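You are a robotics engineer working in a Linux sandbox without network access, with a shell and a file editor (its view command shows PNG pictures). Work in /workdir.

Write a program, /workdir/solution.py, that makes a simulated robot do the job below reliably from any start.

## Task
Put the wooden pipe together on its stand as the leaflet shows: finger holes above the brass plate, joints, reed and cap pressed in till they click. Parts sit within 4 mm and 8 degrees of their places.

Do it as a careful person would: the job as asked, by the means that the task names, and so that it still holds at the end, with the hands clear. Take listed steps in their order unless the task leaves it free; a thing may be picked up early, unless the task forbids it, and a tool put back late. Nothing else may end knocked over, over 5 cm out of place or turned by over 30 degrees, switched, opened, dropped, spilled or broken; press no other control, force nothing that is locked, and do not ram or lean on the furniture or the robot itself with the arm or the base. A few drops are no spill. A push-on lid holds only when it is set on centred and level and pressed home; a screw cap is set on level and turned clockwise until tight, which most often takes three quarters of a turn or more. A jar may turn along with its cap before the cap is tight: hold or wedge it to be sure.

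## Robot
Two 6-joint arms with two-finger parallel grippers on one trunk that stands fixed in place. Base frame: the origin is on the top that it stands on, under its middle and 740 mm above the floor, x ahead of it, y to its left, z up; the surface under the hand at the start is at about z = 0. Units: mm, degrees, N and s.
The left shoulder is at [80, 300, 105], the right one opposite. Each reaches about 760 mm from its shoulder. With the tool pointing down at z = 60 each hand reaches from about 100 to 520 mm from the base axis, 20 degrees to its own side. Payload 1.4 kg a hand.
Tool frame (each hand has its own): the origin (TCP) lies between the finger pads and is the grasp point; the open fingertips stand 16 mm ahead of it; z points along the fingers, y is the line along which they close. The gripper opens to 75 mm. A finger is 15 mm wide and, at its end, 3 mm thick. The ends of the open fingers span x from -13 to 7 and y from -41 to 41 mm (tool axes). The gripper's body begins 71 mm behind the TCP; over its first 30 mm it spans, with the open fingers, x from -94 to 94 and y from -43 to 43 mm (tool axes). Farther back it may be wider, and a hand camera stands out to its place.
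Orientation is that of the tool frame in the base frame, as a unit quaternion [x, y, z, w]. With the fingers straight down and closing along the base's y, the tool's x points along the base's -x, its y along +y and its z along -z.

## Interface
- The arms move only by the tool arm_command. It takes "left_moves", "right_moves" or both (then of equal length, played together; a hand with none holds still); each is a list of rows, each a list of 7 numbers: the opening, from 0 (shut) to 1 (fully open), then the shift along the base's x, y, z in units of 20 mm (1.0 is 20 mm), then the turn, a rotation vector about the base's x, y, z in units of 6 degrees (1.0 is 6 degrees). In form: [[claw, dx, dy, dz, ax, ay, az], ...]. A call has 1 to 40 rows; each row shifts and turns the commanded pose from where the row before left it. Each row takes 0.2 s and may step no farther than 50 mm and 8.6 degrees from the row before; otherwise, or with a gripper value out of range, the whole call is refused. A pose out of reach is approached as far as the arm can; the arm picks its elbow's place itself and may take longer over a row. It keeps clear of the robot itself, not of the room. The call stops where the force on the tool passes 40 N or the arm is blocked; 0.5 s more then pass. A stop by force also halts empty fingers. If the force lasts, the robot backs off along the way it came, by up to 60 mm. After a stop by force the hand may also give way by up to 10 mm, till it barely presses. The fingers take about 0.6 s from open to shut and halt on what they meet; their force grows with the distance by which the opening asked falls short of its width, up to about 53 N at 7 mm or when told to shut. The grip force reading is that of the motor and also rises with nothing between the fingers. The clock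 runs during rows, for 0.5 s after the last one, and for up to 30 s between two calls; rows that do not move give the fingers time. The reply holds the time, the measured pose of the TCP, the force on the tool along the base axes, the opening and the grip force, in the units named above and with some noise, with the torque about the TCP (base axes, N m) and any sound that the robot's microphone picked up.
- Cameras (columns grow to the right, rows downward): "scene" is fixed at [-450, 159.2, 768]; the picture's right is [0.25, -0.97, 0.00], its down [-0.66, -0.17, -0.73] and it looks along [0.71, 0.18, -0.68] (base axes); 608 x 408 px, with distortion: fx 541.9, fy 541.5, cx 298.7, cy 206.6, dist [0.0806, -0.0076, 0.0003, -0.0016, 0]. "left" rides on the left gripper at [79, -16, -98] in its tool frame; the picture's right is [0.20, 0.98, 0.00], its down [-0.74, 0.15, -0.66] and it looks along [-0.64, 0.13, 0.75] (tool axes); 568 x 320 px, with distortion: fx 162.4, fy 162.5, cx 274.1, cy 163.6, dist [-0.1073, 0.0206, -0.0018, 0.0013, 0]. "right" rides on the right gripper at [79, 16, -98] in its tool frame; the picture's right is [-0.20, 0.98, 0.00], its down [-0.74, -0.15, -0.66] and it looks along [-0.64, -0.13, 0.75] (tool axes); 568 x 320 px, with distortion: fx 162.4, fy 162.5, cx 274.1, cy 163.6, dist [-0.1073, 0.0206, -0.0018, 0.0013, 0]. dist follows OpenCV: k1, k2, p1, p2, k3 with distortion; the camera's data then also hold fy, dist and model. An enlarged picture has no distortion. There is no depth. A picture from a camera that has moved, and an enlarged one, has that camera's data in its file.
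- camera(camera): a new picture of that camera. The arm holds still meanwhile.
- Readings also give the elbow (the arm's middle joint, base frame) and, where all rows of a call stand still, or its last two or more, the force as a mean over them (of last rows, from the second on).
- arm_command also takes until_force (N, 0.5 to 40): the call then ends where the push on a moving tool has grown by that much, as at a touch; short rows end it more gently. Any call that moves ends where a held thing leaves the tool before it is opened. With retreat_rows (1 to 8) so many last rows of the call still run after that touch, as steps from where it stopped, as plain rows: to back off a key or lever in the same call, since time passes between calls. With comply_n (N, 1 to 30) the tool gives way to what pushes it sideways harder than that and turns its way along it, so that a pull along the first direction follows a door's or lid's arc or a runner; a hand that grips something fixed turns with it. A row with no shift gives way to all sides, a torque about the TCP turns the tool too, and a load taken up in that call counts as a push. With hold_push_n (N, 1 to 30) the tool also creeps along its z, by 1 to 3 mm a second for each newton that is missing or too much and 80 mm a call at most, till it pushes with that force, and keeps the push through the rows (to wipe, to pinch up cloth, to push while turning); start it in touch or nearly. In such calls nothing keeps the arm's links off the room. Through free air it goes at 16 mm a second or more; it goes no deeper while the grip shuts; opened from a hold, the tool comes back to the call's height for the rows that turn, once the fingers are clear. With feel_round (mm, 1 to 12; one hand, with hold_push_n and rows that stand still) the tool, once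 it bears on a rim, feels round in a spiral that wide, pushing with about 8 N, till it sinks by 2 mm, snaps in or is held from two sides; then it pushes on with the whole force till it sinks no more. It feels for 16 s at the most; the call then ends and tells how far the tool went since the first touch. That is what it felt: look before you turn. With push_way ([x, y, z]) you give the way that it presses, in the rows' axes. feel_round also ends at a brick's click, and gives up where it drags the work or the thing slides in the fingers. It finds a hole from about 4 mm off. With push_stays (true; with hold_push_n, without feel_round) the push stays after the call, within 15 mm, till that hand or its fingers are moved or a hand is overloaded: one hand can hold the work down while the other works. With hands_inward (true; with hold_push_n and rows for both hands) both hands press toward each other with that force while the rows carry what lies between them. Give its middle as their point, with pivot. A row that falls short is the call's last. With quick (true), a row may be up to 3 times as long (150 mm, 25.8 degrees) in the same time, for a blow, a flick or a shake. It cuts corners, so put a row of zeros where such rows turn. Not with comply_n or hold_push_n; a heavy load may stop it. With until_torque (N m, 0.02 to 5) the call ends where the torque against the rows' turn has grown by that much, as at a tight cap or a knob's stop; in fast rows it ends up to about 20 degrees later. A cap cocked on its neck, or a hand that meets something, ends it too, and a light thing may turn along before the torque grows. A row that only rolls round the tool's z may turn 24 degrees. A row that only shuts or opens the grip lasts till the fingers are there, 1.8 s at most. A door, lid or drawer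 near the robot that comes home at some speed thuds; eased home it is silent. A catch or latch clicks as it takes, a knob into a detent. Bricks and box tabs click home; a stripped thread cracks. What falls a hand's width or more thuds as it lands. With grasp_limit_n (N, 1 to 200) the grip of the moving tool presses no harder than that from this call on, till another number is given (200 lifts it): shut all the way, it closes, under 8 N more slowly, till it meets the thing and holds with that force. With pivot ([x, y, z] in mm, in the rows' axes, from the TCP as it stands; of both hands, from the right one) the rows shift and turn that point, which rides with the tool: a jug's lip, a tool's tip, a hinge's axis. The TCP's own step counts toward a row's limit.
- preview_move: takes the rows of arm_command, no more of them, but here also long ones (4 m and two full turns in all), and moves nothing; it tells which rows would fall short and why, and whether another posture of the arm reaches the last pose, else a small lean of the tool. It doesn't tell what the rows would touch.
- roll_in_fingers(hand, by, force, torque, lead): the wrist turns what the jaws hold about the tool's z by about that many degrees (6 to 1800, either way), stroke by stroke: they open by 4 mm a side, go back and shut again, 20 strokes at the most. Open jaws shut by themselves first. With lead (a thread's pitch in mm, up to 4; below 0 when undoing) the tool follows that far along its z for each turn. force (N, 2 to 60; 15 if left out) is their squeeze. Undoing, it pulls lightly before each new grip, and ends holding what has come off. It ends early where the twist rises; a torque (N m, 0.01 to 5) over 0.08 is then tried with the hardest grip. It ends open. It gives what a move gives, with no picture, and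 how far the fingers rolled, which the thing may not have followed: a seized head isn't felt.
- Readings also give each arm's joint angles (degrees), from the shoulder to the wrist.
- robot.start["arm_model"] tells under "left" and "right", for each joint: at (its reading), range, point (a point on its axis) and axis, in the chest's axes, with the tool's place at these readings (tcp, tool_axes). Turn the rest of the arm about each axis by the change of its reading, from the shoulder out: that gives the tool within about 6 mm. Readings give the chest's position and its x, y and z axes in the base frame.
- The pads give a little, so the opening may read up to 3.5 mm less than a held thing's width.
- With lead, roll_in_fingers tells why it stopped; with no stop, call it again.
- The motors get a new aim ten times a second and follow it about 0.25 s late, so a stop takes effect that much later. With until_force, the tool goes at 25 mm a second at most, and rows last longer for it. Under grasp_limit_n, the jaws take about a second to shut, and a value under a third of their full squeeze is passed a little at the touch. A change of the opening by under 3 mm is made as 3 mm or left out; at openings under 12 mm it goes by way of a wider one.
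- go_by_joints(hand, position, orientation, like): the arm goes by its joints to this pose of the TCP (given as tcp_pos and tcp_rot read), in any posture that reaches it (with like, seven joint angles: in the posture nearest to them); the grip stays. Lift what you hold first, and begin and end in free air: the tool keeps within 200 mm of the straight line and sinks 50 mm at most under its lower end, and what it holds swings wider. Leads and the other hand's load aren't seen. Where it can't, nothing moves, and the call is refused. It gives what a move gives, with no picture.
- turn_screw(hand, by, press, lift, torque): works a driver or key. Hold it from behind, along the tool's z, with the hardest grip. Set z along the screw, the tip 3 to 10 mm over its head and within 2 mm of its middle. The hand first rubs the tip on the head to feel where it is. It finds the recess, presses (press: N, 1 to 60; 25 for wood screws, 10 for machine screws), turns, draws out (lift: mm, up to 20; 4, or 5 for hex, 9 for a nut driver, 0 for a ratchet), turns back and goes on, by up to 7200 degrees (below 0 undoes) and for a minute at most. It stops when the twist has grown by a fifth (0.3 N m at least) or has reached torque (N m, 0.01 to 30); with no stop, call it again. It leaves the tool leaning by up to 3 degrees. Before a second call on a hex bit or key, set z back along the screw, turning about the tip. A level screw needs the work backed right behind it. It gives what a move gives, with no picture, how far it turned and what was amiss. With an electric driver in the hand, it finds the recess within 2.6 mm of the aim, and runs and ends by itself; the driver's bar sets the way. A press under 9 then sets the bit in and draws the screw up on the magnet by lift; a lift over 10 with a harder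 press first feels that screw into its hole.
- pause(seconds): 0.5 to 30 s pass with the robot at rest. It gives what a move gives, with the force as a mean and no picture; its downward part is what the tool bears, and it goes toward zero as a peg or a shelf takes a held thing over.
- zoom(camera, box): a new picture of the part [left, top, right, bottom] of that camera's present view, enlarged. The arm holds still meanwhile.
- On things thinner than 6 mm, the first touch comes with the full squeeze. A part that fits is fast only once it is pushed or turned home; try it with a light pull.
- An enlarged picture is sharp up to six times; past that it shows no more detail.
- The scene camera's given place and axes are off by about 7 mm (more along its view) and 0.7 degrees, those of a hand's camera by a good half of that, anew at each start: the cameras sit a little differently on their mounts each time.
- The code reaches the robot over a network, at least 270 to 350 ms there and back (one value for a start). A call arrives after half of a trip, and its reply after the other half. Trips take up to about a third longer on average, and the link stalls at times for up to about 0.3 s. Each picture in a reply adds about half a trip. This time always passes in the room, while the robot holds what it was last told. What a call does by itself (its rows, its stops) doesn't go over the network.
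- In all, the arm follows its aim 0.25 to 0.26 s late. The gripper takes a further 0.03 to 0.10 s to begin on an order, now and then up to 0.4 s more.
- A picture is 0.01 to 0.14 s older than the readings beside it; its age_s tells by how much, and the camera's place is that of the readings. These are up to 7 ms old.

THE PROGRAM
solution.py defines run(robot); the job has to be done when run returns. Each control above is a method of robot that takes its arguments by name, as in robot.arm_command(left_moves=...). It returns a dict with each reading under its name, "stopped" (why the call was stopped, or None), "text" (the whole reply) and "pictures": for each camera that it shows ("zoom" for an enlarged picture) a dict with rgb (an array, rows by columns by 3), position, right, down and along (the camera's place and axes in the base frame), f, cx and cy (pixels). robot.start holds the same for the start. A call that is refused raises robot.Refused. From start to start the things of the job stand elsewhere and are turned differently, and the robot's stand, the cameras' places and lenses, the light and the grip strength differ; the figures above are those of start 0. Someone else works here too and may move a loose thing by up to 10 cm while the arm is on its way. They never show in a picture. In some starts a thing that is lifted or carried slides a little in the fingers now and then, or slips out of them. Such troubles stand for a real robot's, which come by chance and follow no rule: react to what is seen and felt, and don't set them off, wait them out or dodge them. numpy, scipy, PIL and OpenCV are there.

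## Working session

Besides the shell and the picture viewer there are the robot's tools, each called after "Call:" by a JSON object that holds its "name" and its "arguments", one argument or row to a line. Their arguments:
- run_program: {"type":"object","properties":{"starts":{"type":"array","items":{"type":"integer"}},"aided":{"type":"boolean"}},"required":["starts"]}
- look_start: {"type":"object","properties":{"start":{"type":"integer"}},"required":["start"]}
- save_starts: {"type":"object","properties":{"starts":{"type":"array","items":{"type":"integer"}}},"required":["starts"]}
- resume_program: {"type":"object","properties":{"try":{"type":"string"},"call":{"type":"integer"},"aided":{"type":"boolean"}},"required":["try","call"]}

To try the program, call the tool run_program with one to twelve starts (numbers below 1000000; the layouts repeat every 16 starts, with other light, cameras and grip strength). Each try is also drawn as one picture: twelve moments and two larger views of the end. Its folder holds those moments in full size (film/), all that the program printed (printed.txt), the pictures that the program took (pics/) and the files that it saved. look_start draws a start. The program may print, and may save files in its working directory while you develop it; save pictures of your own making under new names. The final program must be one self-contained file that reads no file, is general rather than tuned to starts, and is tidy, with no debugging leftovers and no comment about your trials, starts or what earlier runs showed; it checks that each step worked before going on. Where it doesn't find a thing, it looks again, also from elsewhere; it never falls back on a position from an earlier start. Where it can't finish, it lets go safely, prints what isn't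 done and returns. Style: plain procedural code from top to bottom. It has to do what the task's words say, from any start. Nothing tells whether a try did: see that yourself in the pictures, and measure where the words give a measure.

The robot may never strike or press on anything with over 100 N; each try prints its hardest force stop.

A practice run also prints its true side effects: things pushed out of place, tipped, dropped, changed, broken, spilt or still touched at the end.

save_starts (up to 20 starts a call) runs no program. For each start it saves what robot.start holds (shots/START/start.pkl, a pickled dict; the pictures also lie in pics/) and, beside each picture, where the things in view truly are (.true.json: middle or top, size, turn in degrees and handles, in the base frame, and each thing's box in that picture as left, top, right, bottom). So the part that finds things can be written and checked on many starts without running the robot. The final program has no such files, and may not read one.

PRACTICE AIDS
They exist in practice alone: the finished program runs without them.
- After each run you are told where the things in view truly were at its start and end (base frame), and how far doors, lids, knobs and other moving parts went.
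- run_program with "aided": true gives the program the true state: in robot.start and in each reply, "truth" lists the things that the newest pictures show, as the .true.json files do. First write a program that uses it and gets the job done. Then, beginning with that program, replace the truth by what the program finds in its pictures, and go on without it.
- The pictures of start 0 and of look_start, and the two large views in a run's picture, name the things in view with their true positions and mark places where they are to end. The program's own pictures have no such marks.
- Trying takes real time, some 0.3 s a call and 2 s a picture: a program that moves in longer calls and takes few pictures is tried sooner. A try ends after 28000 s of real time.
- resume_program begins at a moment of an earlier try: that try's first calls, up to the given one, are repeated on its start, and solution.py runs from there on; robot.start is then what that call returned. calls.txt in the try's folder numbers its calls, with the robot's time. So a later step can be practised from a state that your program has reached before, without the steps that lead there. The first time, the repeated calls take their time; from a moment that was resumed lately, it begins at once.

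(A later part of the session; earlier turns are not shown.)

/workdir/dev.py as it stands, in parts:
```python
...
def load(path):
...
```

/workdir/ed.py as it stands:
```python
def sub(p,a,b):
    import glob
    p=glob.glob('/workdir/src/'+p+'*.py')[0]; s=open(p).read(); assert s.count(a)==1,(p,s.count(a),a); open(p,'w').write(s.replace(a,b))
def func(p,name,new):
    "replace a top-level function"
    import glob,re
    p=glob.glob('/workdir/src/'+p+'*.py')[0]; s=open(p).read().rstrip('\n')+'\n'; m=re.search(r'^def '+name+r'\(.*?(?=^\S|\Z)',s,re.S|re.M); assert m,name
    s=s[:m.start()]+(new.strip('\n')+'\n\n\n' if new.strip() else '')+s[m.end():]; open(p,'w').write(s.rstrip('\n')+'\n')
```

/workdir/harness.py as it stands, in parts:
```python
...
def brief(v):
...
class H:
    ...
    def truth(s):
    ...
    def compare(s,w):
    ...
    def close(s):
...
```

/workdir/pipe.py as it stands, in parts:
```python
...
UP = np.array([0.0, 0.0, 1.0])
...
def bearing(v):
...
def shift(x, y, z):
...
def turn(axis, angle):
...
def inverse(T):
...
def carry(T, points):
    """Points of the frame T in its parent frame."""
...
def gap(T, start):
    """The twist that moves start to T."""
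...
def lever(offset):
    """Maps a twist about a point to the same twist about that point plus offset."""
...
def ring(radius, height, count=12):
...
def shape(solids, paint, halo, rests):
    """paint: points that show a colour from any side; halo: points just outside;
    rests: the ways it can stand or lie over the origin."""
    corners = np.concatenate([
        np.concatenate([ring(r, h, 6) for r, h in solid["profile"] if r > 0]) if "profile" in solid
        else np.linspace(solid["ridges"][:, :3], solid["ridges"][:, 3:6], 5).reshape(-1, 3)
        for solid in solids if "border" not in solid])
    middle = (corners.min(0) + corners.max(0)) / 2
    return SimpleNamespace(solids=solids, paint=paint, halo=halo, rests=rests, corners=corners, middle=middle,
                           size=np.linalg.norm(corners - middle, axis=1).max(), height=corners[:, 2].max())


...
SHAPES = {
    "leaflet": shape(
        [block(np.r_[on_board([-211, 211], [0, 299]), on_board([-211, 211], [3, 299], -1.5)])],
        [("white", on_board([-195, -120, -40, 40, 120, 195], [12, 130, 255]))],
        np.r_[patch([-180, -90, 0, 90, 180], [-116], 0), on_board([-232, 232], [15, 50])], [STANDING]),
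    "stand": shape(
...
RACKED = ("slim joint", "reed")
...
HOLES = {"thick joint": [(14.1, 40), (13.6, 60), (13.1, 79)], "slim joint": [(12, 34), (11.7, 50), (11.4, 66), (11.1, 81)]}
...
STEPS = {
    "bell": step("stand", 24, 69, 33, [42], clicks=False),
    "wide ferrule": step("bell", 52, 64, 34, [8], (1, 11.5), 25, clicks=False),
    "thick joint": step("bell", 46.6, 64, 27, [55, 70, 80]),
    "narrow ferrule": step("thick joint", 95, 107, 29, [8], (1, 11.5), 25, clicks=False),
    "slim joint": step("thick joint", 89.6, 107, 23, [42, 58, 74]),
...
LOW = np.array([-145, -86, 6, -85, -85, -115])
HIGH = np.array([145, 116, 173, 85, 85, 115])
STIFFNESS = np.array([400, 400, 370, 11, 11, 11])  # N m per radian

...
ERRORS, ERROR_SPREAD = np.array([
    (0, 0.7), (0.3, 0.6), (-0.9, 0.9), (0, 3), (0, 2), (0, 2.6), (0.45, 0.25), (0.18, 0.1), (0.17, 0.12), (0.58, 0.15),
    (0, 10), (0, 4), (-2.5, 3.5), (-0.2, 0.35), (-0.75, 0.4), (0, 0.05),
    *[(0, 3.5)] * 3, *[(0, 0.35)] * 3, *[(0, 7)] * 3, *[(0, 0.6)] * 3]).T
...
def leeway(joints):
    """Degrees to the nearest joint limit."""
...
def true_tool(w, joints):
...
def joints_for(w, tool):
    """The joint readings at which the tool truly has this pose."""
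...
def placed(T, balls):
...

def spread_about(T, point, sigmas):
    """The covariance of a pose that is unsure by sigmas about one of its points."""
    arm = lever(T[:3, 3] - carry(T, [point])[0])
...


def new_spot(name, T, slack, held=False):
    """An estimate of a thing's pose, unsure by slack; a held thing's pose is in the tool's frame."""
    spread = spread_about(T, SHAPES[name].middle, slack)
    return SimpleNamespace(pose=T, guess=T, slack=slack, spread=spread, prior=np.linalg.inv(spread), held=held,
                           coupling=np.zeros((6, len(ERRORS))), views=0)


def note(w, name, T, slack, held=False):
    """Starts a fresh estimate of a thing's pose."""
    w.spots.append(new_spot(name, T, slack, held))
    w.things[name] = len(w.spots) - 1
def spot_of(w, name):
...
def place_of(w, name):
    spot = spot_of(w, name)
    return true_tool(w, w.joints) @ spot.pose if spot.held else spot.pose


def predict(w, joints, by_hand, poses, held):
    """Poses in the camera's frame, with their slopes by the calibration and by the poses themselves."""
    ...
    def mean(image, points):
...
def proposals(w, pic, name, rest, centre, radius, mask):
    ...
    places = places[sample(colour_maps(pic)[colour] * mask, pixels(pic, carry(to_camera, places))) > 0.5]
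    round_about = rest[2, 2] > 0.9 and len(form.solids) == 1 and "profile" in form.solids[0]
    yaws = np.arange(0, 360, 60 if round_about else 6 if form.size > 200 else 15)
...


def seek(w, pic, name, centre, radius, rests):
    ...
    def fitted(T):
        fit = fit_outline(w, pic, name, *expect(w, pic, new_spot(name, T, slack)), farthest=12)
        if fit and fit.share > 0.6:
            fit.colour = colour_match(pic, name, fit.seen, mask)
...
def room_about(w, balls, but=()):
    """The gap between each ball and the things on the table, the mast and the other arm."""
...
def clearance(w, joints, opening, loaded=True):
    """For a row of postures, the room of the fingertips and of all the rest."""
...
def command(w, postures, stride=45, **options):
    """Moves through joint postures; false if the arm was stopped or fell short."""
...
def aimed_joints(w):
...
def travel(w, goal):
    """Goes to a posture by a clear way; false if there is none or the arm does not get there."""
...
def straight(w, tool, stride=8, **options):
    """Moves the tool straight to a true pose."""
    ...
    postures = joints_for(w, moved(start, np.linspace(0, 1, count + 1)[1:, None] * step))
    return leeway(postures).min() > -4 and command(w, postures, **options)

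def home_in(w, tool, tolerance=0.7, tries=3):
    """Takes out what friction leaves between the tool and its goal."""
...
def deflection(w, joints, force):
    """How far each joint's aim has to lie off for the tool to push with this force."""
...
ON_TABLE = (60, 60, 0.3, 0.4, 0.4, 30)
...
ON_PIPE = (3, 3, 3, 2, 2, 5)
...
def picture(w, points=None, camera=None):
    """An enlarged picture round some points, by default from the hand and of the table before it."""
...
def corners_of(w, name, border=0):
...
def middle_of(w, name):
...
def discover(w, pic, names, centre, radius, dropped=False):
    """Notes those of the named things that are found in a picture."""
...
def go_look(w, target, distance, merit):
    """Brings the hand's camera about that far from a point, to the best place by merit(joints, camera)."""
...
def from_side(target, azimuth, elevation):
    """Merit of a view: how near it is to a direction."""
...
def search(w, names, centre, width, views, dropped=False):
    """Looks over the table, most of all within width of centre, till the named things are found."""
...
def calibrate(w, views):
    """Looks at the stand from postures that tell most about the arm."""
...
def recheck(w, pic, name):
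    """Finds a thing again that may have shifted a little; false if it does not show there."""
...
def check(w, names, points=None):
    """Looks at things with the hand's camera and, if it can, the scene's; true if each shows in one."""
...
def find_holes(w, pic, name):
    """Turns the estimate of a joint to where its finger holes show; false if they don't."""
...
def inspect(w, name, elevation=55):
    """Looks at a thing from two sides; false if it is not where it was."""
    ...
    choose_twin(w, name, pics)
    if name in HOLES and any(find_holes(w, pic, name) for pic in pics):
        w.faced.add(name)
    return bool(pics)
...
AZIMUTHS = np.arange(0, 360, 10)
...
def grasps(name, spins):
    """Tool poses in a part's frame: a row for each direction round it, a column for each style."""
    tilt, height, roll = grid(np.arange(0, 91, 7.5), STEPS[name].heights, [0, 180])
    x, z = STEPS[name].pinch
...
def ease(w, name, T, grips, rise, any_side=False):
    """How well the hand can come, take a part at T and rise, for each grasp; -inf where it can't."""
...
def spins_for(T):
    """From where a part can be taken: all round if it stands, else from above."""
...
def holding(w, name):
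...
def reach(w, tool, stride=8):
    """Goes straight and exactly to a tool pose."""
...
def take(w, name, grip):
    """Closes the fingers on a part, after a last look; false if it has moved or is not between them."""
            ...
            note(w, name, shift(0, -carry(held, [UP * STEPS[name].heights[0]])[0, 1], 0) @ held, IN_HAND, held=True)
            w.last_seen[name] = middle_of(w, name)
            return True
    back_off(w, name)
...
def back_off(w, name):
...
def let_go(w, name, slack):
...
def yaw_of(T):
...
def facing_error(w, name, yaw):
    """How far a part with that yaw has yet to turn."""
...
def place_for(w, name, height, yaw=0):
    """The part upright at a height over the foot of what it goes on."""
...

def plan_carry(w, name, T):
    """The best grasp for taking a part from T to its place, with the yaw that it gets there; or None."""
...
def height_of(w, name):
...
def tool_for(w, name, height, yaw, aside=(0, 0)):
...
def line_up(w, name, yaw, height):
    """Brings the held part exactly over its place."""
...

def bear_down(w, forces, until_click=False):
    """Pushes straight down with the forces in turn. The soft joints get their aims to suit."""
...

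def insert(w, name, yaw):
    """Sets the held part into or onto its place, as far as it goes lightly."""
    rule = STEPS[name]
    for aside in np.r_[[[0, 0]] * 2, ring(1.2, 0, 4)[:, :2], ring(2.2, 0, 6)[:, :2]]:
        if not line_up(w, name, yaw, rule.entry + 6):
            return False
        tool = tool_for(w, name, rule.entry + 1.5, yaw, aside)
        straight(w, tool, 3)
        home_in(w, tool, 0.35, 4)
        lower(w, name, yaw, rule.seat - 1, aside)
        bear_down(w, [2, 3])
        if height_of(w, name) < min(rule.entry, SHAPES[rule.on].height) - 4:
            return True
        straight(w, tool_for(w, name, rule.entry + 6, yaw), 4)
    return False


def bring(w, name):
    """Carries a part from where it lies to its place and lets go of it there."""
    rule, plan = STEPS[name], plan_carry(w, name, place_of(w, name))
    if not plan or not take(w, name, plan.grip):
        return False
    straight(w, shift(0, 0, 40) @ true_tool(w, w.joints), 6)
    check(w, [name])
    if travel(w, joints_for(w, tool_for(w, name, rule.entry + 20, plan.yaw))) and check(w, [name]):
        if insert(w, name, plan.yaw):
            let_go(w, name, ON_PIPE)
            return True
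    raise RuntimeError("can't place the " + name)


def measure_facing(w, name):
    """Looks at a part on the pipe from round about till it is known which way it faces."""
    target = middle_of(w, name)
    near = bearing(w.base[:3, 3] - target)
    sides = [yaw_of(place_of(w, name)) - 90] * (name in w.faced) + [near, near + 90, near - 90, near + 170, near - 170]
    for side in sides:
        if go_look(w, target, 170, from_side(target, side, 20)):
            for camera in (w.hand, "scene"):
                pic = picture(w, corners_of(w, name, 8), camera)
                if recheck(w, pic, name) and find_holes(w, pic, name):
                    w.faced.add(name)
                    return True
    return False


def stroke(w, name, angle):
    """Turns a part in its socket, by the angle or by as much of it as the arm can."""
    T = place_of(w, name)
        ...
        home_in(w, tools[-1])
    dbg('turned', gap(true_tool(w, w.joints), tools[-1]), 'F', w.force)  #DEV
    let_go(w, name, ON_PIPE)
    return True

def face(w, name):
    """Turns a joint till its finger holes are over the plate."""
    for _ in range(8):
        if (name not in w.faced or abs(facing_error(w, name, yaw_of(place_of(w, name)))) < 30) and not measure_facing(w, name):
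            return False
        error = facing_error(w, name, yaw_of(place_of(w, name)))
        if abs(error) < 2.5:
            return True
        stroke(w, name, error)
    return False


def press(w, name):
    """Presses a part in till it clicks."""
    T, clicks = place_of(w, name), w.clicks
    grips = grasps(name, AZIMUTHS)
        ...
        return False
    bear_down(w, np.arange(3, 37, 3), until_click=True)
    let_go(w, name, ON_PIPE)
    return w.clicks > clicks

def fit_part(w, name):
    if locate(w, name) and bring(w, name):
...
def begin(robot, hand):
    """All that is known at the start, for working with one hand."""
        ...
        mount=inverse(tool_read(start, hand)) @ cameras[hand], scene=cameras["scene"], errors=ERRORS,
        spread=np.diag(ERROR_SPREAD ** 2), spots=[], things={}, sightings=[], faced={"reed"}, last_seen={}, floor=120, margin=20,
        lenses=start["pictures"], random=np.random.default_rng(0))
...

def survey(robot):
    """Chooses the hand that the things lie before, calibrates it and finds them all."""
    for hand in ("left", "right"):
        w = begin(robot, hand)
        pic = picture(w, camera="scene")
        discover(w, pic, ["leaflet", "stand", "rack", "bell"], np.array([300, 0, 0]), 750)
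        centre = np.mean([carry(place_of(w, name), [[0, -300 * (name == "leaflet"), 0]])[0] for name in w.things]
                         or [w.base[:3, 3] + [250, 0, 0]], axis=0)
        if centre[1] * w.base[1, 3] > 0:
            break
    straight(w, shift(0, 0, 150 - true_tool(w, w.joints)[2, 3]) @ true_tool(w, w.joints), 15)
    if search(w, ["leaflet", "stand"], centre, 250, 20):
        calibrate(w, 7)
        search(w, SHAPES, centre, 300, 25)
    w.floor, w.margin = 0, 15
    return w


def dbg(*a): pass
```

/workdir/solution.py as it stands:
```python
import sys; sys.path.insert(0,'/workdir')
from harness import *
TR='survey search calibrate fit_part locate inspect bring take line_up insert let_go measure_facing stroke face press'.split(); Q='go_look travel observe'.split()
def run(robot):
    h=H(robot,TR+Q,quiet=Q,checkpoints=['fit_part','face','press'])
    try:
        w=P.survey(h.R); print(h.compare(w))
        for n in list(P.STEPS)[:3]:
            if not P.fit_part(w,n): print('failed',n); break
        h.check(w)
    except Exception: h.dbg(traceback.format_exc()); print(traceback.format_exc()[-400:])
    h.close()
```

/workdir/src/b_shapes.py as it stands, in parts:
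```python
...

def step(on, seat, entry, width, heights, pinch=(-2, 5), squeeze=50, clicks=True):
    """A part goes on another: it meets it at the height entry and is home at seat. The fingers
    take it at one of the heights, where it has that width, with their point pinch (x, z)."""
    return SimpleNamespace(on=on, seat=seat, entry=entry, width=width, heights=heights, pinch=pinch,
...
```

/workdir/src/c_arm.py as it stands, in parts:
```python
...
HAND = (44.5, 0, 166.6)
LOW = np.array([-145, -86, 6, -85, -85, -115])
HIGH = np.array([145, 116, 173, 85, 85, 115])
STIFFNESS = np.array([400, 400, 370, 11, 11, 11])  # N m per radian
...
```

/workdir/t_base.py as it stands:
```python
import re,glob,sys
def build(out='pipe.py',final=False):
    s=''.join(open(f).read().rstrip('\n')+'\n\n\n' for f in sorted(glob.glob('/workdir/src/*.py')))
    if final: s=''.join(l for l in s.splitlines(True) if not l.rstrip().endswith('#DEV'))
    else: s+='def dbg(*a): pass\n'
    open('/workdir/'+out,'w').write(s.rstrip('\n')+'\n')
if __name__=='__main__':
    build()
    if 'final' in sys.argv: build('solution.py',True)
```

```bash
cd /workdir && export OMP_NUM_THREADS=1; python3 - <<'E'
from ed import *
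sub('c_','np.array([400, 400, 370, 11, 11, 11])','np.array([300, 300, 370, 11, 11, 11])')
sub('b_','''height=corners[:, 2].max())''','''height=corners[:, 2].max(),
                           turned=all("profile" in solid for solid in solids))''')
sub('b_','27, [55, 70, 80])','27, [42, 56, 70, 82])')
sub('g_','rest[2, 2] > 0.9 and len(form.solids) == 1 and "profile" in form.solids[0]','rest[2, 2] > 0.9 and form.turned')
sub('g_','fit.share > 0.6:','fit.share > (0.6 if form.size > 60 or name in RACKED else 0.8):')
func('f_','spread_about','')
func('f_','new_spot','''
def new_spot(name, T, slack, held=False):
    """An estimate of a thing's pose, unsure by slack; a held thing's pose is in the tool's frame."""
    arm = lever(-T[:3, :3] @ SHAPES[name].middle)
    spin = np.r_[0, 0, 0, T[:3, 2]] * SHAPES[name].turned  # an outline tells nothing of this turn
    root = arm @ (np.eye(6) - np.outer(spin, spin)) @ np.diag(slack)
    spread = root @ root.T + 0.1 * np.outer(spin, spin)
    return SimpleNamespace(pose=T, guess=T, slack=slack, spread=spread, prior=np.linalg.inv(spread), held=held,
                           coupling=np.zeros((6, len(ERRORS))), views=0)
''')
sub('k_','''    spot = spot_of(w, name)
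    place = inverse(place_of(w, name)) @ camera @ fit.seen @ turn(Z, angle)
    note(w, name, spot.pose @ turn(Z, bearing(place[:3, 0])), spot.slack, spot.held)
    recheck(w, pic, name)
''','''    spot, spin = spot_of(w, name), turn(Z, angle)
    spot.pose, spot.guess = spot.pose @ spin, spot.guess @ spin
    for fit in w.sightings:
        if fit.spot == w.things[name]:
            fit.about = fit.about @ spin
''')
func('k_','locate','''
def forget(w, name):
    w.last_seen[name] = middle_of(w, name)
    w.faced.discard(name)
    del w.things[name]


def locate(w, name):
    """Makes sure where a loose thing is, searching for it if it has gone."""
    for _ in range(4):
        if name not in w.things:
            search(w, [name], w.last_seen.get(name, w.base[:3, 3]), 120, 14, dropped=name in w.handled)
        if name in w.things:
            if inspect(w, name):
                return True
            forget(w, name)
    return False
''')
sub('k_','''    if name in HOLES and any(find_holes(w, pic, name) for pic in pics):
''','''    if (name == "reed" and len(pics) == 2) or (name in HOLES and any([find_holes(w, pic, name) for pic in pics])):
''')
sub('z_','faced={"reed"}, last_seen={},','faced=set(), handled=set(), last_seen={},')
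sub('l_','np.arange(0, 91, 7.5)','np.arange(0, 121, 7.5)')
sub('l_','''            w.last_seen[name] = middle_of(w, name)
''','''            w.handled.add(name)
''')
func('l_','plan_carry','''
def free_places(w, name, count):
    """The part as it rests now, at clear places between those where things have stood."""
    corners = w.table[w.random.integers(len(w.table), size=(count, 3))]
    x, y = (w.random.dirichlet([1, 1, 1], count)[..., None] * corners).sum(1).T
    T, low = place_of(w, name), corners_of(w, name)[:, 2].min()
    places = shift(x, y, -low) @ turn(Z, w.random.uniform(0, 360, count)) @ shift(*-middle_of(w, name)[:2], 0) @ T
    corners = np.c_[SHAPES[name].corners, np.zeros(len(SHAPES[name].corners))]
    return places[room_about(w, placed(places, corners), [name]).min(1) > 30]


def plan_carry(w, name):
    """The best grasp, and either the yaw that the part gets on the pipe or a better place to take it from."""
    T, rule = place_of(w, name), STEPS[name]
    spins = spins_for(T)
    grips = grasps(name, spins)
    taking = ease(w, name, T, grips, 40)
    putting = ease(w, name, place_for(w, name, rule.seat), grasps(name, AZIMUTHS), rule.entry - rule.seat + 20, True)
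    putting -= 0.4 * np.abs(grips[0, :, 2, 2] + 0.85) + 0.5 * (grips[0, :, 2, 0] > 0.1)
    yaws = AZIMUTHS - np.array(spins)[:, None]
    merit = taking[:, None] + putting
    if name in w.faced:
        merit -= np.sqrt(np.abs(facing_error(w, name, yaws)))[..., None] / 12
    i, j, k = np.unravel_index(merit.argmax(), merit.shape)
    dbg('plan', name, merit.max(), 'pick', taking[i, k], 'put', putting[j, k], 'spin', spins[i], 'az', AZIMUTHS[j], 'tilt', np.degrees(np.arccos(-grips[0, k, 2, 2])), 'roll', k % 2 * 180, 'h', rule.heights[k // 2 % len(rule.heights)], 'feasible', np.isfinite(taking).sum(), np.isfinite(putting).sum())  #DEV
    if np.isfinite(merit.max()):
        return SimpleNamespace(grip=grips[i, k], yaw=yaws[i, j], relay=None)
    best, plan = -np.inf, None
    for place in free_places(w, name, 400)[:60 if len(spins) == 1 else 8]:
        there = ease(w, name, place, grips, 40)
        merit = taking + there + (there + putting.max(0)).max()
        if merit.max() > best:
            best, plan = merit.max(), SimpleNamespace(grip=grips.reshape(-1, 4, 4)[merit.argmax()], relay=place)
    dbg('relay', best, plan and plan.relay)  #DEV
    return plan
''')
func('m_','bear_down','''
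def bear_down(w, most, depth):
    """Pushes straight down, harder and harder, till a click, a force or a depth. The soft joints get aims to suit."""
    start, trim, clicks = true_tool(w, w.joints), aimed_joints(w) - w.joints, w.clicks
    goal = w.joints
    for force in np.arange(2.5, 1.5 * most, 2.5):
        done = command(w, [goal + trim + deflection(w, goal, -force * UP)], 4)
        sunk = start[2, 3] - true_tool(w, w.joints)[2, 3]
        goal = joints_for(w, shift(0, 0, -sunk) @ start)
        trim += (goal - w.joints) * [0.2, 0.2, 0.2, 0.6, 0.6, 0.6]
        dbg('bear', force, gap(true_tool(w, w.joints), start), 'F', w.force, 'w', w.opening, w.clicks, done)  #DEV
        if not done or w.clicks > clicks or sunk > depth or w.force[2] > most + 3:
            break
    command(w, np.linspace(aimed_joints(w), goal, 5)[1:], 4)
    dbg('eased', gap(true_tool(w, w.joints), start), 'F', w.force)  #DEV
''')
func('m_','lower','''
def lower(w, tool):
    """Lets the hand straight down to a pose, or till the part meets something."""
    left = true_tool(w, w.joints)[2, 3] - tool[2, 3]
    while left > 0.5:
        lag = np.clip(aimed_joints(w) - w.joints, -0.5, 0.5)
        done = command(w, [joints_for(w, shift(0, 0, max(left - 3.5, 0)) @ tool) + 0.6 * lag], 2)
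        before, left = left, true_tool(w, w.joints)[2, 3] - tool[2, 3]
        dbg('lower', gap(true_tool(w, w.joints), tool), 'F', w.force)  #DEV
        if not done or before - left < 1:
            break
''')
func('m_','insert','''
def insert(w, name, yaw):
    """Sets the held part into or onto its place, as far as it goes lightly."""
    rule = STEPS[name]
    for aside in np.r_[[[0, 0]] * 2, ring(1.2, 0, 4)[:, :2], ring(2.2, 0, 6)[:, :2]]:
        if not line_up(w, name, yaw, rule.entry + 6):
            return False
        tool = tool_for(w, name, rule.entry + 1.5, yaw, aside)
        straight(w, tool, 3)
        home_in(w, tool, 0.35, 4)
        lower(w, tool_for(w, name, rule.seat, yaw, aside))
        if height_of(w, name) > rule.seat + 1.5:
            bear_down(w, 3, height_of(w, name) - rule.seat)
        dbg('inserted', name, height_of(w, name), aside)  #DEV
        if height_of(w, name) < min(rule.entry, SHAPES[rule.on].height) - 4:
            return True
        straight(w, tool_for(w, name, rule.entry + 6, yaw), 4)
    return False


def leave_on_pipe(w, name):
    """Lets go of a part on the pipe. It can't be lower than its seat, however far the fingers slid."""
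    note(w, name, shift(0, 0, max(0, STEPS[name].seat - height_of(w, name))) @ place_of(w, name), ON_PIPE)
    back_off(w, name)


def set_down(w, name, T):
    """Puts the held part down gently at T, on the table or in the rack."""
    tool = T @ inverse(spot_of(w, name).pose)
    if not travel(w, joints_for(w, shift(0, 0, 40) @ tool)) or not holding(w, name):
        return
    check(w, [name])
    tool = T @ inverse(spot_of(w, name).pose)
    reach(w, shift(0, 0, 22 if name in RACKED else 6) @ tool, 5)
    lower(w, shift(0, 0, -1) @ tool)
    note(w, name, T, ON_TABLE)
    back_off(w, name)
''')
func('l_','let_go','')
func('m_','bring','''
def bring(w, name):
    """Carries a part from where it lies to the pipe, or else to where it is easier to take."""
    rule, plan = STEPS[name], plan_carry(w, name)
    if not plan or not take(w, name, plan.grip):
        return
    origin = place_of(w, name)
    straight(w, shift(0, 0, 40) @ true_tool(w, w.joints), 6)
    if holding(w, name):
        check(w, [name])
        if plan.relay is not None:
            set_down(w, name, plan.relay)
        elif (travel(w, joints_for(w, tool_for(w, name, rule.entry + 20, plan.yaw))) and holding(w, name)
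              and check(w, [name]) and insert(w, name, plan.yaw)):
            leave_on_pipe(w, name)
        elif holding(w, name):
            set_down(w, name, origin)
    if spot_of(w, name).held:
        if holding(w, name):
            raise RuntimeError("there is no clear way to put down the " + name)
        print("The", name, "slipped out of the fingers.")
        forget(w, name)
''')
func('m_','measure_facing','''
def measure_facing(w, name):
    """Looks at a part on the pipe from round about till it is known which way it faces."""
    if name not in HOLES:
        return inspect(w, name, 20) and name in w.faced
    target = middle_of(w, name)
    near = bearing(w.base[:3, 3] - target)
    sides = [yaw_of(place_of(w, name)) - 90] * (name in w.faced) + [near, near + 90, near - 90, near + 170, near - 170]
    for side in sides:
        if go_look(w, target, 170, from_side(target, side, 20)):
            for camera in (w.hand, "scene"):
                pic = picture(w, corners_of(w, name, 8), camera)
                if recheck(w, pic, name) and find_holes(w, pic, name):
                    w.faced.add(name)
                    return True
    return False
''')
sub('m_','''    dbg('turned', gap(true_tool(w, w.joints), tools[-1]), 'F', w.force)  #DEV
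    let_go(w, name, ON_PIPE)''','''    dbg('turned', gap(true_tool(w, w.joints), tools[-1]), 'F', w.force)  #DEV
    leave_on_pipe(w, name)''')
func('m_','face','''
def face(w, name):
    """Turns a joint till its finger holes are over the plate, or the reed till its flat side is."""
    fresh = name in w.faced and name not in HOLES
    for _ in range(8):
        if not fresh and (name not in w.faced or abs(facing_error(w, name, yaw_of(place_of(w, name)))) < 30):
            if not measure_facing(w, name):
                return False
        error, fresh = facing_error(w, name, yaw_of(place_of(w, name))), False
        dbg('facing error', error)  #DEV
        if abs(error) < 2.5:
            return True
        stroke(w, name, error)
    return False
''')
sub('m_','''    bear_down(w, np.arange(3, 37, 3), until_click=True)
    let_go(w, name, ON_PIPE)''','''    bear_down(w, 31, height_of(w, name) - STEPS[name].seat + 6)
    leave_on_pipe(w, name)''')
func('m_','fit_part','''
def on_pipe(w, name):
    rule, T = STEPS[name], place_of(w, name)
    miss = gap(T, place_for(w, name, rule.seat))
    dbg('on pipe', name, miss[:3], 'tilt', np.degrees(np.arccos(min(T[2, 2], 1))))  #DEV
    return np.linalg.norm(miss[:2]) < 8 and -4 < miss[2] < 25 and T[2, 2] > 0.95


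def fit_part(w, name):
    """One step of the leaflet, tried till it is seen to be done."""
    rule = STEPS[name]
    for _ in range(6):
        if not (name in w.things and on_pipe(w, name)):
            if not locate(w, name):
                return False
            if not on_pipe(w, name):
                bring(w, name)
        if name not in w.things or not on_pipe(w, name):
            continue
        if not inspect(w, name, 20):
            forget(w, name)
        elif not rule.clicks:
            if on_pipe(w, name) and height_of(w, name) < rule.seat + 2.5:
                return True
        elif (name == "cap" or face(w, name)) and press(w, name):
            if inspect(w, name, 20) and on_pipe(w, name) and height_of(w, name) < rule.seat + 2.5:
                return True
    return False
''')
func('z_','survey','''
def survey(robot):
    """Chooses the hand that the things lie before, calibrates it and finds them all."""
    for hand in ("left", "right"):
        w = begin(robot, hand)
        pic = picture(w, camera="scene")
        discover(w, pic, ["leaflet", "stand", "rack", "bell"], np.array([300, 0, 0]), 750)
        centre = np.mean([carry(place_of(w, name), [[0, -300 * (name == "leaflet"), 0]])[0] for name in w.things]
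                         or [w.base[:3, 3] + [250, 0, 0]], axis=0)
        if centre[1] * w.base[1, 3] > 0:
            break
    straight(w, shift(0, 0, 150 - true_tool(w, w.joints)[2, 3]) @ true_tool(w, w.joints), 15)
    if search(w, ["leaflet", "stand"], centre, 250, 20):
        calibrate(w, 8)
        for _ in range(3):
            search(w, SHAPES, centre, 300, 20)
            for name in [name for name in w.things if name != "leaflet" and spot_of(w, name).views < 2]:
                if not inspect(w, name):
                    forget(w, name)
    w.floor, w.margin = 0, 15
    w.table = np.array([middle_of(w, name)[:2] for name in w.things if name != "leaflet"])
    return w
''')
E
python3 t_base.py; cat > t_plan.py <<'E'
"plans for all layouts from true places"
from t_util import *
from harness import brief
import pipe,time
from multiprocessing import Pool
def work(s):
    out=[]; pipe.dbg=lambda *a: out.append(' '.join(brief(v) for v in a[1 if a[0]=='plan' else 0:-3 if a[0]=='plan' else None]))
    st=pickle.load(open(f'shots/{s}/start.pkl','rb')); st.setdefault('text',''); tr=truth(s); w=begin(SimpleNamespace(start=st),'left' if tr['stand'][1,3]>0 else 'right'); w.floor,w.margin=0,15
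    if 'reed' not in tr: tr['reed']=tr['rack']@shift(58,0,11)
    if 'leaflet' not in tr: tr['leaflet']={12:shift(591,79,0)@turn(Z,-140),15:shift(540,-70,0)@turn(Z,-45)}[s]
    if 'cap' not in tr: tr['cap']=shift(230,-300,0)@SHAPES['cap'].rests[0]
    for n,T in tr.items(): note(w,n,T,ON_TABLE)
    w.table=np.array([middle_of(w,n)[:2] for n in w.things if n!='leaflet']); w.faced={'reed','slim joint'}
    for n,r in STEPS.items():
        p=plan_carry(w,n); note(w,n,place_for(w,n,r.seat,yaw_of(tr['stand'])),ON_PIPE)
    return s,out
if __name__=='__main__':
    t=time.time()
    with Pool(2) as pool: R=pool.map(work,range(16))
    for s,o in R:
        print(s,' '.join('%s:%s/t%s/r%s'%(l[:4],l.split(' pick')[0].split()[-1],l.split('tilt ')[1].split('.')[0],l.split('roll ')[1].split()[0]) if 'pick' in l else l for l in o))
    print(time.time()-t)
E
python3 t_plan.py
```

```text
0 bell:-3.24/t22/r0 wide:-1.00/t22/r0 thic:-4.16/t90/r0 narr:-1.60/t30/r0 slim:-4.10/t30/r0 reed:-3.00/t45/r0 cap :-1.69/t90/r0
1 bell:-3.31/t22/r0 wide:-0.91/t30/r0 thic:-1.66/t90/r0 narr:-inf/t0/r0 relay -3.07 T[ 328.7  245.1    0.0] slim:-2.69/t45/r0 reed:-3.09/t45/r0 cap :-2.33/t75/r0
2 bell:-3.08/t52/r0 wide:-1.16/t37/r0 thic:-2.35/t60/r0 narr:-1.29/t30/r0 slim:-2.74/t52/r0 reed:-3.24/t52/r0 cap :-inf/t0/r0 relay -3.53 T[ 292.7  382.7   12.1]
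3 bell:-3.44/t15/r0 wide:-1.49/t15/r0 thic:-inf/t0/r0 relay -inf None narr:-inf/t0/r0 relay -4.10 T[ 313.2 -218.8    0.0] slim:-3.04/t52/r0 reed:-inf/t0/r0 relay -inf None cap :-inf/t0/r0 relay -inf None
4 bell:-3.30/t22/r0 wide:-0.89/t22/r0 thic:-2.65/t67/r180 narr:-1.40/t30/r0 slim:-3.86/t30/r0 reed:-3.84/t45/r0 cap :-2.23/t90/r0
5 bell:-3.35/t15/r0 wide:-1.54/t22/r0 thic:-inf/t0/r0 relay -6.22 T[ 418.2 -372.5   16.4] narr:-2.08/t37/r0 slim:-2.07/t60/r0 reed:-3.40/t52/r0 cap :-inf/t0/r0 relay -4.48 T[ 364.3 -263.0   12.1]
6 bell:-3.30/t22/r0 wide:-1.54/t15/r0 thic:-1.94/t90/r0 narr:-3.60/t30/r0 slim:-2.30/t60/r0 reed:-2.07/t52/r0 cap :-2.12/t75/r0
7 bell:-3.19/t15/r0 wide:-0.92/t22/r0 thic:-2.11/t60/r0 narr:-1.20/t30/r0 slim:-2.14/t67/r0 reed:-2.39/t52/r0 cap :-1.84/t90/r0
8 bell:-3.22/t15/r0 wide:-1.17/t15/r0 thic:-2.59/t75/r0 narr:-1.39/t37/r0 slim:-1.93/t60/r0 reed:-2.37/t52/r0 cap :-inf/t0/r0 relay -4.28 T[ 276.3 -126.1   12.1]
9 bell:-3.25/t15/r0 wide:-2.00/t7/r0 thic:-2.42/t67/r0 narr:-1.82/t37/r0 slim:-2.12/t60/r0 reed:-2.46/t52/r0 cap :-inf/t0/r0 relay -inf None
10 bell:-3.28/t15/r0 wide:-1.05/t15/r0 thic:-inf/t0/r0 relay -3.71 T[ 279.3 -337.2   16.4] narr:-1.60/t30/r0 slim:-1.87/t67/r0 reed:-2.05/t52/r0 cap :-1.87/t90/r0
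11 bell:-3.20/t15/r0 wide:-0.98/t15/r0 thic:-4.19/t52/r180 narr:-2.85/t22/r0 slim:-1.32/t60/r0 reed:-2.72/t52/r0 cap :-inf/t0/r0 relay -4.29 T[ 293.8 -508.5   12.1]
12 bell:-3.21/t52/r0 wide:-1.08/t15/r0 thic:-1.65/t67/r0 narr:-1.45/t30/r0 slim:-2.08/t60/r0 reed:-2.47/t45/r0 cap :-3.28/t90/r0
13 bell:-3.40/t15/r0 wide:-1.29/t15/r0 thic:-inf/t0/r0 relay -inf None narr:-2.94/t30/r0 slim:-1.96/t60/r0 reed:-3.06/t52/r0 cap :-inf/t0/r0 relay -5.59 T[ 308.2 -242.0   12.1]
14 bell:-3.46/t15/r0 wide:-1.01/t15/r0 thic:-2.30/t75/r0 narr:-inf/t0/r0 relay -3.45 T[ 254.1 -293.3    0.0] slim:-2.26/t60/r0 reed:-2.63/t52/r0 cap :-2.07/t90/r0
15 bell:-3.17/t15/r0 wide:-1.04/t15/r0 thic:-inf/t0/r0 relay -3.62 T[ 290.1 -365.3   16.4] narr:-4.34/t22/r0 slim:-1.83/t67/r0 reed:-1.96/t45/r0 cap :-1.70/t90/r0
19.328878164291382
```

```bash
cd /workdir && export OMP_NUM_THREADS=1; cat > t_map.py <<'E'
from t_util import *
import pipe
def setup(s):
    st=pickle.load(open(f'shots/{s}/start.pkl','rb')); st.setdefault('text',''); tr=truth(s); w=begin(SimpleNamespace(start=st),'left' if tr['stand'][1,3]>0 else 'right'); w.floor,w.margin=0,15
    for n,T in tr.items(): note(w,n,T,ON_TABLE)
    return w,tr
def table(w,n,T,rise,h,roll=0):
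    az0=bearing(T[:3,3]-w.base[:3,3]); g=grasps(n,az0+np.arange(-150,151,10)-yaw_of(T)).reshape(31,-1,len(STEPS[n].heights),2,4,4)[:,:13,h,roll]
    tools=T@g; J=joints_for(w,np.array([tools,tools@shift(0,0,-45),shift(0,0,rise)@tools])); pl=leeway(J).min(0)
    Jf=np.nan_to_num(J); gaps=np.reshape(clearance(w,Jf.reshape(-1,6),STEPS[n].width+16),(2,3,31,13)).min(1); lim=np.minimum(Jf-LOW,HIGH-Jf).min(0).argmin(-1)
    return [''.join('#' if pl[i,j]>3 and gaps[1,i,j]>3 else ('c' if gaps[1,i,j]<-8 else '+') if pl[i,j]>3 else '.' if pl[i,j]<-90 else str(lim[i,j]+1) for i in range(31)) for j in range(13)]
if __name__=='__main__':
  for s in map(int,sys.argv[1:]):
    w,tr=setup(s); cols=[]
    for n,r in STEPS.items():
        T=place_for(w,n,r.seat); note(w,n,T,ON_PIPE)
        if n in('thick joint','reed','cap'): cols+=[table(w,n,T,r.entry-r.seat+20,-1,k) for k in ((0,1) if n!='reed' else (0,))]
    print(s,'thick r0, thick r180, reed, cap r0, cap r180')
    for j in range(13): print('%3d'%(j*7.5),*[c[j] for c in cols],sep=' | ')
E
python3 t_map.py 3 13
```

```text
3 thick r0, thick r180, reed, cap r0, cap r180
  0 | 6444444444444444444444444444446 | 4444444444446666666444444444444 | 4444444444444444444444444444444 | 444444...................444444 | .......44444444644444444.......
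  7 | 6644444444444444444444444444466 | 4444444444446666666444444444444 | 4444444444444444444444444444444 | ............................... | ......4444444466644444444......
 15 | 6644444444444444444444444444466 | 4444444444446666666444444444444 | 4444444444444444444444444444444 | ...........444444444........... | .....444444444666444444444.....
 22 | 6664444444444#####4444444444666 | 4444444444444666664444444444444 | 4444444444444444444444444444444 | ........444444444444444........ | .....444444444666444444444.....
 30 | 666444444444#######444444444666 | 4444444444444666664444444444444 | ..444444444444444444444444444.. | .......44444444444444444....... | ....44444444446664444444444....
 37 | 666444444444#######444444444666 | 4444444444444466644444444444444 | ..444444444444444444444444444.. | .......44444444444444444....... | ...4444444444466644444444444...
 45 | 6666444444444#####4444444446666 | 4444444444444446444444444444444 | ..444444444444444444444444444.. | .....444444444444444444444..... | ..444444444444444444444444444..
 52 | 66666444444444ccc44444444466666 | 4444444444444446444444444444444 | ..4444444444444#4444444444444.. | ....44444444444#44444444444.... | 4444444444444444444444444444444
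 60 | 666666644444444c444444446666666 | 4444444444444446444444444444444 | ..4444444444444#4444444444444.. | ....44444444444#44444444444.... | 4444444444444444444444444444444
 67 | 6666666664444446444444666666666 | 4444444444444444444444444444444 | .44444444444444444444444444444. | ....44444444444444444444444.... | 4444444444444444444444444444444
 75 | 6666666666666446446666666666666 | 4444444444444444444444444444444 | .44444444444444444444444444444. | ....44444444444444444444444.... | 4444444444444444444444444444444
 82 | 6666666666666666666666666666666 | 4444444444444444444444444444444 | .44444444444444444444444444444. | ....44444444444444444444444.... | 4444444444444444444444444444444
 90 | 6666666666666666666666666666666 | 4444444444444442444444444444444 | 444444444444444.444444444444444 | .....4444444.44444.4444444..... | 4444444444444446444444444444444
13 thick r0, thick r180, reed, cap r0, cap r180
  0 | 6644444444444444444444444444466 | 4444444444466666666644444444444 | 4444444444444444444444444444444 | 4444.......................4444 | .........4444446444444.........
  7 | 6644444444444444444444444444466 | 4444444444446666666444444444444 | 4444444444444444444444444444444 | ............................... | .......44444446664444444.......
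 15 | 6644444444444444444444444444466 | 4444444444446666666444444444444 | 4444444444444444444444444444444 | ..............444.............. | ......4444444466644444444......
 22 | 6664444444444#####4444444444666 | 4444444444446666666444444444444 | ..444444444444444444444444444.. | .........4444444444444......... | .....444444444666444444444.....
 30 | 666444444444#######444444444666 | 4444444444444666664444444444444 | ...4444444444444444444444444... | ........444444444444444........ | ....44444444446664444444444....
 37 | 666444444444#######444444444666 | 4444444444444666664444444444444 | ...4444444444444444444444444... | .......44444444444444444....... | ....44444444446664444444444....
 45 | 666444444444##++++#444444444666 | 4444444444444466644444444444444 | ...4444444444444444444444444... | ......4444444444444444444...... | ...4444444444446444444444444...
 52 | 6666444444444#+ccc4444444446666 | 4444444444444446444444444444444 | ...444444444444#444444444444... | .....4444444444#4444444444..... | ..444444444444444444444444444..
 60 | 66666644444444ccc44444444666666 | 4444444444444446444444444444444 | ..4444444444444#4444444444444.. | ....44444444444#44444444444.... | .44444444444444444444444444444.
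 67 | 6666666664444442444444666666666 | 4444444444444446444444444444444 | ..444444444444444444444444444.. | ....44444444444#44444444444.... | 4444444444444444444444444444444
 75 | 6666666666664446444666666666666 | 4444444444444446444444444444444 | ..444444444444444444444444444.. | ....44444444444444444444444.... | 4444444444444444444444444444444
 82 | 6666666666666666666666666666666 | 4444444444444466644444444444444 | ..444444444444444444444444444.. | .....444444444444444444444..... | 4444444444444444444444444444444
 90 | 6666666666666666666666666666666 | 4444444444444622264444444444444 | .44444444444444444444444444444. | ......4444444444444444444...... | 4444444444444464644444444444444
```

```bash
cd /workdir && export OMP_NUM_THREADS=1; python3 - <<'E'
import pickle
st=pickle.load(open('shots/3/start.pkl','rb'))
for j in st['arm_model']['right']['joints'] if 'joints' in st['arm_model']['right'] else [st['arm_model']['right']]: print(j)
E
cat > t_r.py <<'E'
from t_map import *
pipe.LOW[:]=[-148,-88,3,-89,-89,-119]; pipe.HIGH[:]=[148,118,177,89,89,119]
w,tr=setup(3)
for n in list(w.things): del w.things[n]
az=np.arange(-150,151,10)
for r in (150,170,190,210,230,250,280,320,380,440,480):
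    note(w,'stand',shift(60+r,-300,0),ON_TABLE); o='%d'%r
    for n in STEPS: w.things.pop(n,0)
    for n,rule in STEPS.items():
        T=place_for(w,n,rule.seat); g=grasps(n,az); tilt=np.degrees(np.arccos(-g[...,2,2]))
        put=np.isfinite(ease(w,n,T,g,rule.entry-rule.seat+20,True)); e=np.isfinite(ease(w,n,T,g,0,True)); note(w,n,T,ON_PIPE)
        if not rule.clicks: continue
        J=joints_for(w,T@g); F=max([0]+[f for f in range(4,37,4) if (e&(leeway(J+deflection(w,J,-f*UP))>0)).any()])
        o+=' | %s put %d steep %d turn %d press %d'%(n[:4],put.any(1).sum(),(put&(tilt>58)).any(1).sum(),e.sum(0).max(),F)
    print(o)
E
python3 t_r.py
```

```text
{'at': [-58.98, 1.18, 0.0, 102.05, 76.48, 90.55, -58.89], 'range': [[-148.0, 173.0], [-88.0, 118.0], [0.0, 0.0], [2.0, 175.0], [-88.0, 88.0], [2.0, 178.0], [-118.0, 118.0]], 'point': [[60.0, -300.0, -40.9], [70.3, -317.1, 0.0], [70.3, -317.1, 0.0], [73.1, -321.8, 264.0], [203.1, -537.9, 266.3], [223.7, -572.1, 192.5], [203.1, -538.6, 157.0]], 'axis': [[0.0, 0.0, 1.0], [0.8569, 0.5154, 0.0], [0.0, 0.0, 0.0], [0.8569, 0.5154, 0.0], [0.8569, 0.5154, 0.0], [-0.5154, 0.8569, -0.005], [-0.0056, -0.0092, -0.9999]], 'slides': [False, False, False, False, False, False, False], 'tcp': [158.4, -539.7, 26.3], 'tool_axes': [[-1.0, 0.0015, 0.0056], [0.0015, 1.0, -0.0092], [-0.0056, -0.0092, -0.9999]]}
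150 | thic put 11 steep 0 turn 11 press 36 | slim put 3 steep 0 turn 3 press 28 | reed put 1 steep 0 turn 1 press 16 | cap put 1 steep 0 turn 1 press 16
170 | thic put 13 steep 0 turn 13 press 36 | slim put 5 steep 1 turn 5 press 36 | reed put 1 steep 1 turn 1 press 24 | cap put 1 steep 1 turn 1 press 24
190 | thic put 23 steep 4 turn 15 press 36 | slim put 5 steep 3 turn 5 press 36 | reed put 3 steep 2 turn 3 press 32 | cap put 3 steep 3 turn 3 press 32
210 | thic put 31 steep 7 turn 19 press 36 | slim put 7 steep 7 turn 7 press 36 | reed put 3 steep 3 turn 3 press 36 | cap put 5 steep 5 turn 5 press 36
230 | thic put 31 steep 11 turn 25 press 36 | slim put 9 steep 7 turn 9 press 36 | reed put 5 steep 5 turn 5 press 36 | cap put 5 steep 5 turn 5 press 36
250 | thic put 31 steep 13 turn 25 press 36 | slim put 9 steep 9 turn 9 press 36 | reed put 7 steep 7 turn 7 press 36 | cap put 7 steep 7 turn 7 press 36
280 | thic put 31 steep 15 turn 25 press 36 | slim put 11 steep 11 turn 11 press 36 | reed put 9 steep 9 turn 9 press 36 | cap put 9 steep 9 turn 9 press 36
320 | thic put 25 steep 15 turn 17 press 36 | slim put 11 steep 11 turn 11 press 36 | reed put 9 steep 9 turn 9 press 36 | cap put 9 steep 9 turn 9 press 36
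380 | thic put 15 steep 15 turn 15 press 36 | slim put 13 steep 13 turn 13 press 36 | reed put 11 steep 11 turn 11 press 36 | cap put 11 steep 11 turn 11 press 36
440 | thic put 15 steep 15 turn 15 press 36 | slim put 13 steep 13 turn 13 press 36 | reed put 13 steep 13 turn 11 press 36 | cap put 13 steep 13 turn 13 press 36
480 | thic put 15 steep 15 turn 15 press 36 | slim put 13 steep 13 turn 13 press 36 | reed put 13 steep 13 turn 13 press 36 | cap put 13 steep 13 turn 13 press 36
```

```bash
cd /workdir && export OMP_NUM_THREADS=1; python3 - <<'E'
from ed import *
import re,glob
sub('c_','[-145, -86, 6, -85, -85, -115]','[-148, -88, 2, -88, -88, -118]')
sub('c_','[145, 116, 173, 85, 85, 115]','[148, 118, 175, 88, 88, 118]')
p='src/b_shapes.py'; s=open(p).read(); s=s[:s.index('\n\ndef step(')]+'''

def step(on, seat, entry, clicks):
    """A part goes on another: it meets it at the height entry and is home at seat."""
    return SimpleNamespace(on=on, seat=seat, entry=entry, clicks=clicks)


def hold(width, heights, pinch=(-2, 5), squeeze=60):
    """The fingers take a thing at one of the heights, where it has that width, with their point pinch (x, z)."""
    return SimpleNamespace(width=width, heights=heights, pinch=pinch, squeeze=squeeze)


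STEPS = {
    "bell": step("stand", 24, 69, False), "wide ferrule": step("bell", 52, 64, False),
    "thick joint": step("bell", 46.6, 64, True), "narrow ferrule": step("thick joint", 95, 107, False),
    "slim joint": step("thick joint", 89.6, 107, True), "reed": step("slim joint", 94, 107, True),
    "cap": step("slim joint", 95, 137, True)}
HOLDS = {
    "stand": hold(16.4, [54]), "bell": hold(33, [42]), "wide ferrule": hold(34, [8], (1, 11.5), 30),
    "thick joint": hold(27, [42, 56, 70, 82]), "narrow ferrule": hold(29, [8], (1, 11.5), 30),
    "slim joint": hold(23, [42, 58, 74]), "reed": hold(9.5, [21], (1, 12.5), 30), "cap": hold(24, [24, 34])}
'''
open(p,'w').write(s)
for p in glob.glob('src/[lm]_*.py'):
    s=open(p).read(); s=re.sub(r'STEPS\[name\]\.(width|heights|pinch|squeeze)',r'HOLDS[name].\1',s).replace('rule.heights','HOLDS[name].heights'); open(p,'w').write(s)
sub('i_','leeway(postures).min() > -4','leeway(postures).min() > -1')
sub('m_','''def measure_facing(''','''def make_room(w):
    """Sets a stand that is too near the arm for it to get over the pipe a little farther out."""
    T = place_of(w, "stand")
    outward = T[:3, 3] - w.base[:3, 3]
    if np.hypot(*outward[:2]) > 240:
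        return
    turns = np.arange(-50, 51, 10)
    places = shift(*(40 * turn(Z, bearing(outward) + turns)[:, :3, 0]).T) @ T
    corners = np.c_[SHAPES["stand"].corners, np.zeros(len(SHAPES["stand"].corners))]
    gaps = room_about(w, placed(places, corners), ["stand"]).min(1)
    place = places[np.argmax(np.minimum(gaps, 25) + 60 * np.cos(np.radians(turns)) - 1000 * (gaps < 6))]
    grips = grasps("stand", AZIMUTHS).reshape(-1, 4, 4)
    give = np.abs(deflection(w, joints_for(w, T @ grips), 8 * UP)).sum(-1)
    merit = ease(w, "stand", T, grips, 15) + ease(w, "stand", place, grips, 15) - np.nan_to_num(give) / 3
    dbg('room', gaps, merit.max(), place)  #DEV
    if gaps.max() >= 6 and np.isfinite(merit.max()) and take(w, "stand", grips[merit.argmax()]):
        held = inverse(spot_of(w, "stand").pose)
        if straight(w, shift(0, 0, 12) @ T @ held, 3):
            reach(w, shift(0, 0, 12) @ place @ held, 4)
        now = place_of(w, "stand")
        now[2, 3] = 0
        lower(w, now @ held)
        note(w, "stand", shift(*now[:3, 3]) @ turn(Z, yaw_of(now)), ON_TABLE)
        back_off(w, "stand")
    locate(w, "stand")


def measure_facing(''')
sub('m_','''        elif (name == "cap" or face(w, name)) and press(w, name):''','''        elif (name == "cap" or face(w, name) or name == "reed") and press(w, name):''')
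sub('m_','''        stroke(w, name, error)
''','''        if not stroke(w, name, error) and name == "reed":
            break
''')
E
python3 t_base.py; python3 t_plan.py
cat > solution.py <<'E'
import sys; sys.path.insert(0,'/workdir')
from harness import *
TR='survey search calibrate make_room fit_part locate inspect bring take line_up insert set_down leave_on_pipe measure_facing stroke face press'.split(); Q='go_look travel observe'.split()
def run(robot):
    h=H(robot,TR+Q,quiet=Q,checkpoints=['fit_part','face','press'])
    try:
        w=P.survey(h.R); print(h.compare(w)); P.make_room(w)
        for n in P.STEPS:
            if not P.fit_part(w,n): print('failed',n); break
        h.check(w)
    except Exception: h.dbg(traceback.format_exc()); print(traceback.format_exc()[-400:])
    h.close()
E
```

```text
0 bell:-3.14/t15/r0 wide:-0.94/t15/r0 thic:-3.96/t90/r0 narr:-1.47/t30/r0 slim:-3.82/t37/r0 reed:-2.74/t45/r0 cap :-1.61/t90/r0
1 bell:-3.26/t22/r0 wide:-0.89/t30/r0 thic:-1.52/t90/r0 narr:-inf/t0/r0 relay -2.76 T[ 328.7  245.1    0.0] slim:-2.61/t45/r0 reed:-2.90/t45/r0 cap :-2.19/t75/r0
2 bell:-3.07/t52/r0 wide:-1.15/t37/r0 thic:-2.17/t60/r0 narr:-1.18/t30/r0 slim:-2.69/t52/r0 reed:-3.09/t45/r0 cap :-inf/t0/r0 relay -3.37 T[ 292.7  382.7   12.1]
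3 bell:-3.29/t15/r0 wide:-1.30/t15/r0 thic:-inf/t0/r0 relay -inf None narr:-inf/t0/r0 relay -3.72 T[ 313.2 -218.8    0.0] slim:-2.85/t52/r0 reed:-3.38/t52/r0 cap :-4.62/t60/r0
4 bell:-3.25/t22/r0 wide:-0.85/t22/r0 thic:-2.54/t67/r180 narr:-1.26/t30/r0 slim:-3.51/t30/r0 reed:-3.52/t45/r0 cap :-2.09/t90/r0
5 bell:-3.22/t15/r0 wide:-1.38/t22/r0 thic:-6.30/t82/r180 narr:-1.88/t37/r0 slim:-2.01/t60/r0 reed:-3.15/t52/r0 cap :-inf/t0/r0 relay -4.32 T[ 395.8 -306.0   12.1]
6 bell:-3.24/t22/r0 wide:-1.31/t15/r0 thic:-1.78/t90/r0 narr:-3.04/t30/r0 slim:-2.27/t60/r0 reed:-2.04/t52/r0 cap :-2.04/t82/r0
7 bell:-3.10/t15/r0 wide:-0.85/t15/r0 thic:-1.93/t60/r0 narr:-1.11/t30/r0 slim:-2.12/t67/r0 reed:-2.30/t52/r0 cap :-1.72/t90/r0
8 bell:-3.12/t15/r0 wide:-1.05/t15/r0 thic:-2.38/t75/r0 narr:-1.25/t30/r0 slim:-1.85/t60/r0 reed:-2.26/t52/r0 cap :-inf/t0/r0 relay -4.01 T[ 276.3 -126.1   12.1]
9 bell:-3.14/t15/r0 wide:-1.73/t7/r0 thic:-2.20/t67/r0 narr:-1.62/t30/r0 slim:-2.08/t60/r0 reed:-2.31/t52/r0 cap :-inf/t0/r0 relay -inf None
10 bell:-3.17/t15/r0 wide:-0.95/t15/r0 thic:-inf/t0/r0 relay -3.43 T[ 279.3 -337.2   16.4] narr:-1.46/t30/r0 slim:-1.86/t67/r0 reed:-2.01/t52/r0 cap :-1.74/t90/r0
11 bell:-3.11/t15/r0 wide:-0.89/t15/r0 thic:-4.02/t52/r180 narr:-2.38/t22/r0 slim:-1.29/t60/r0 reed:-2.51/t45/r0 cap :-inf/t0/r0 relay -4.02 T[ 293.8 -508.5   12.1]
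12 bell:-3.17/t52/r0 wide:-0.98/t15/r0 thic:-1.59/t67/r0 narr:-1.34/t30/r0 slim:-2.02/t60/r0 reed:-2.34/t45/r0 cap :-3.20/t90/r0
13 bell:-3.26/t15/r0 wide:-1.13/t15/r0 thic:-inf/t0/r0 relay -inf None narr:-2.50/t30/r0 slim:-1.86/t60/r0 reed:-2.75/t52/r0 cap :-inf/t0/r0 relay -5.09 T[ 308.2 -242.0   12.1]
14 bell:-3.33/t15/r0 wide:-0.92/t15/r0 thic:-2.13/t75/r0 narr:-5.24/t30/r180 slim:-2.21/t60/r0 reed:-2.55/t52/r0 cap :-1.91/t90/r0
15 bell:-3.08/t15/r0 wide:-0.95/t15/r0 thic:-inf/t0/r0 relay -3.32 T[ 290.1 -365.3   16.4] narr:-3.66/t22/r180 slim:-1.81/t67/r0 reed:-1.83/t45/r0 cap :-1.61/t90/r0
20.944774627685547
```

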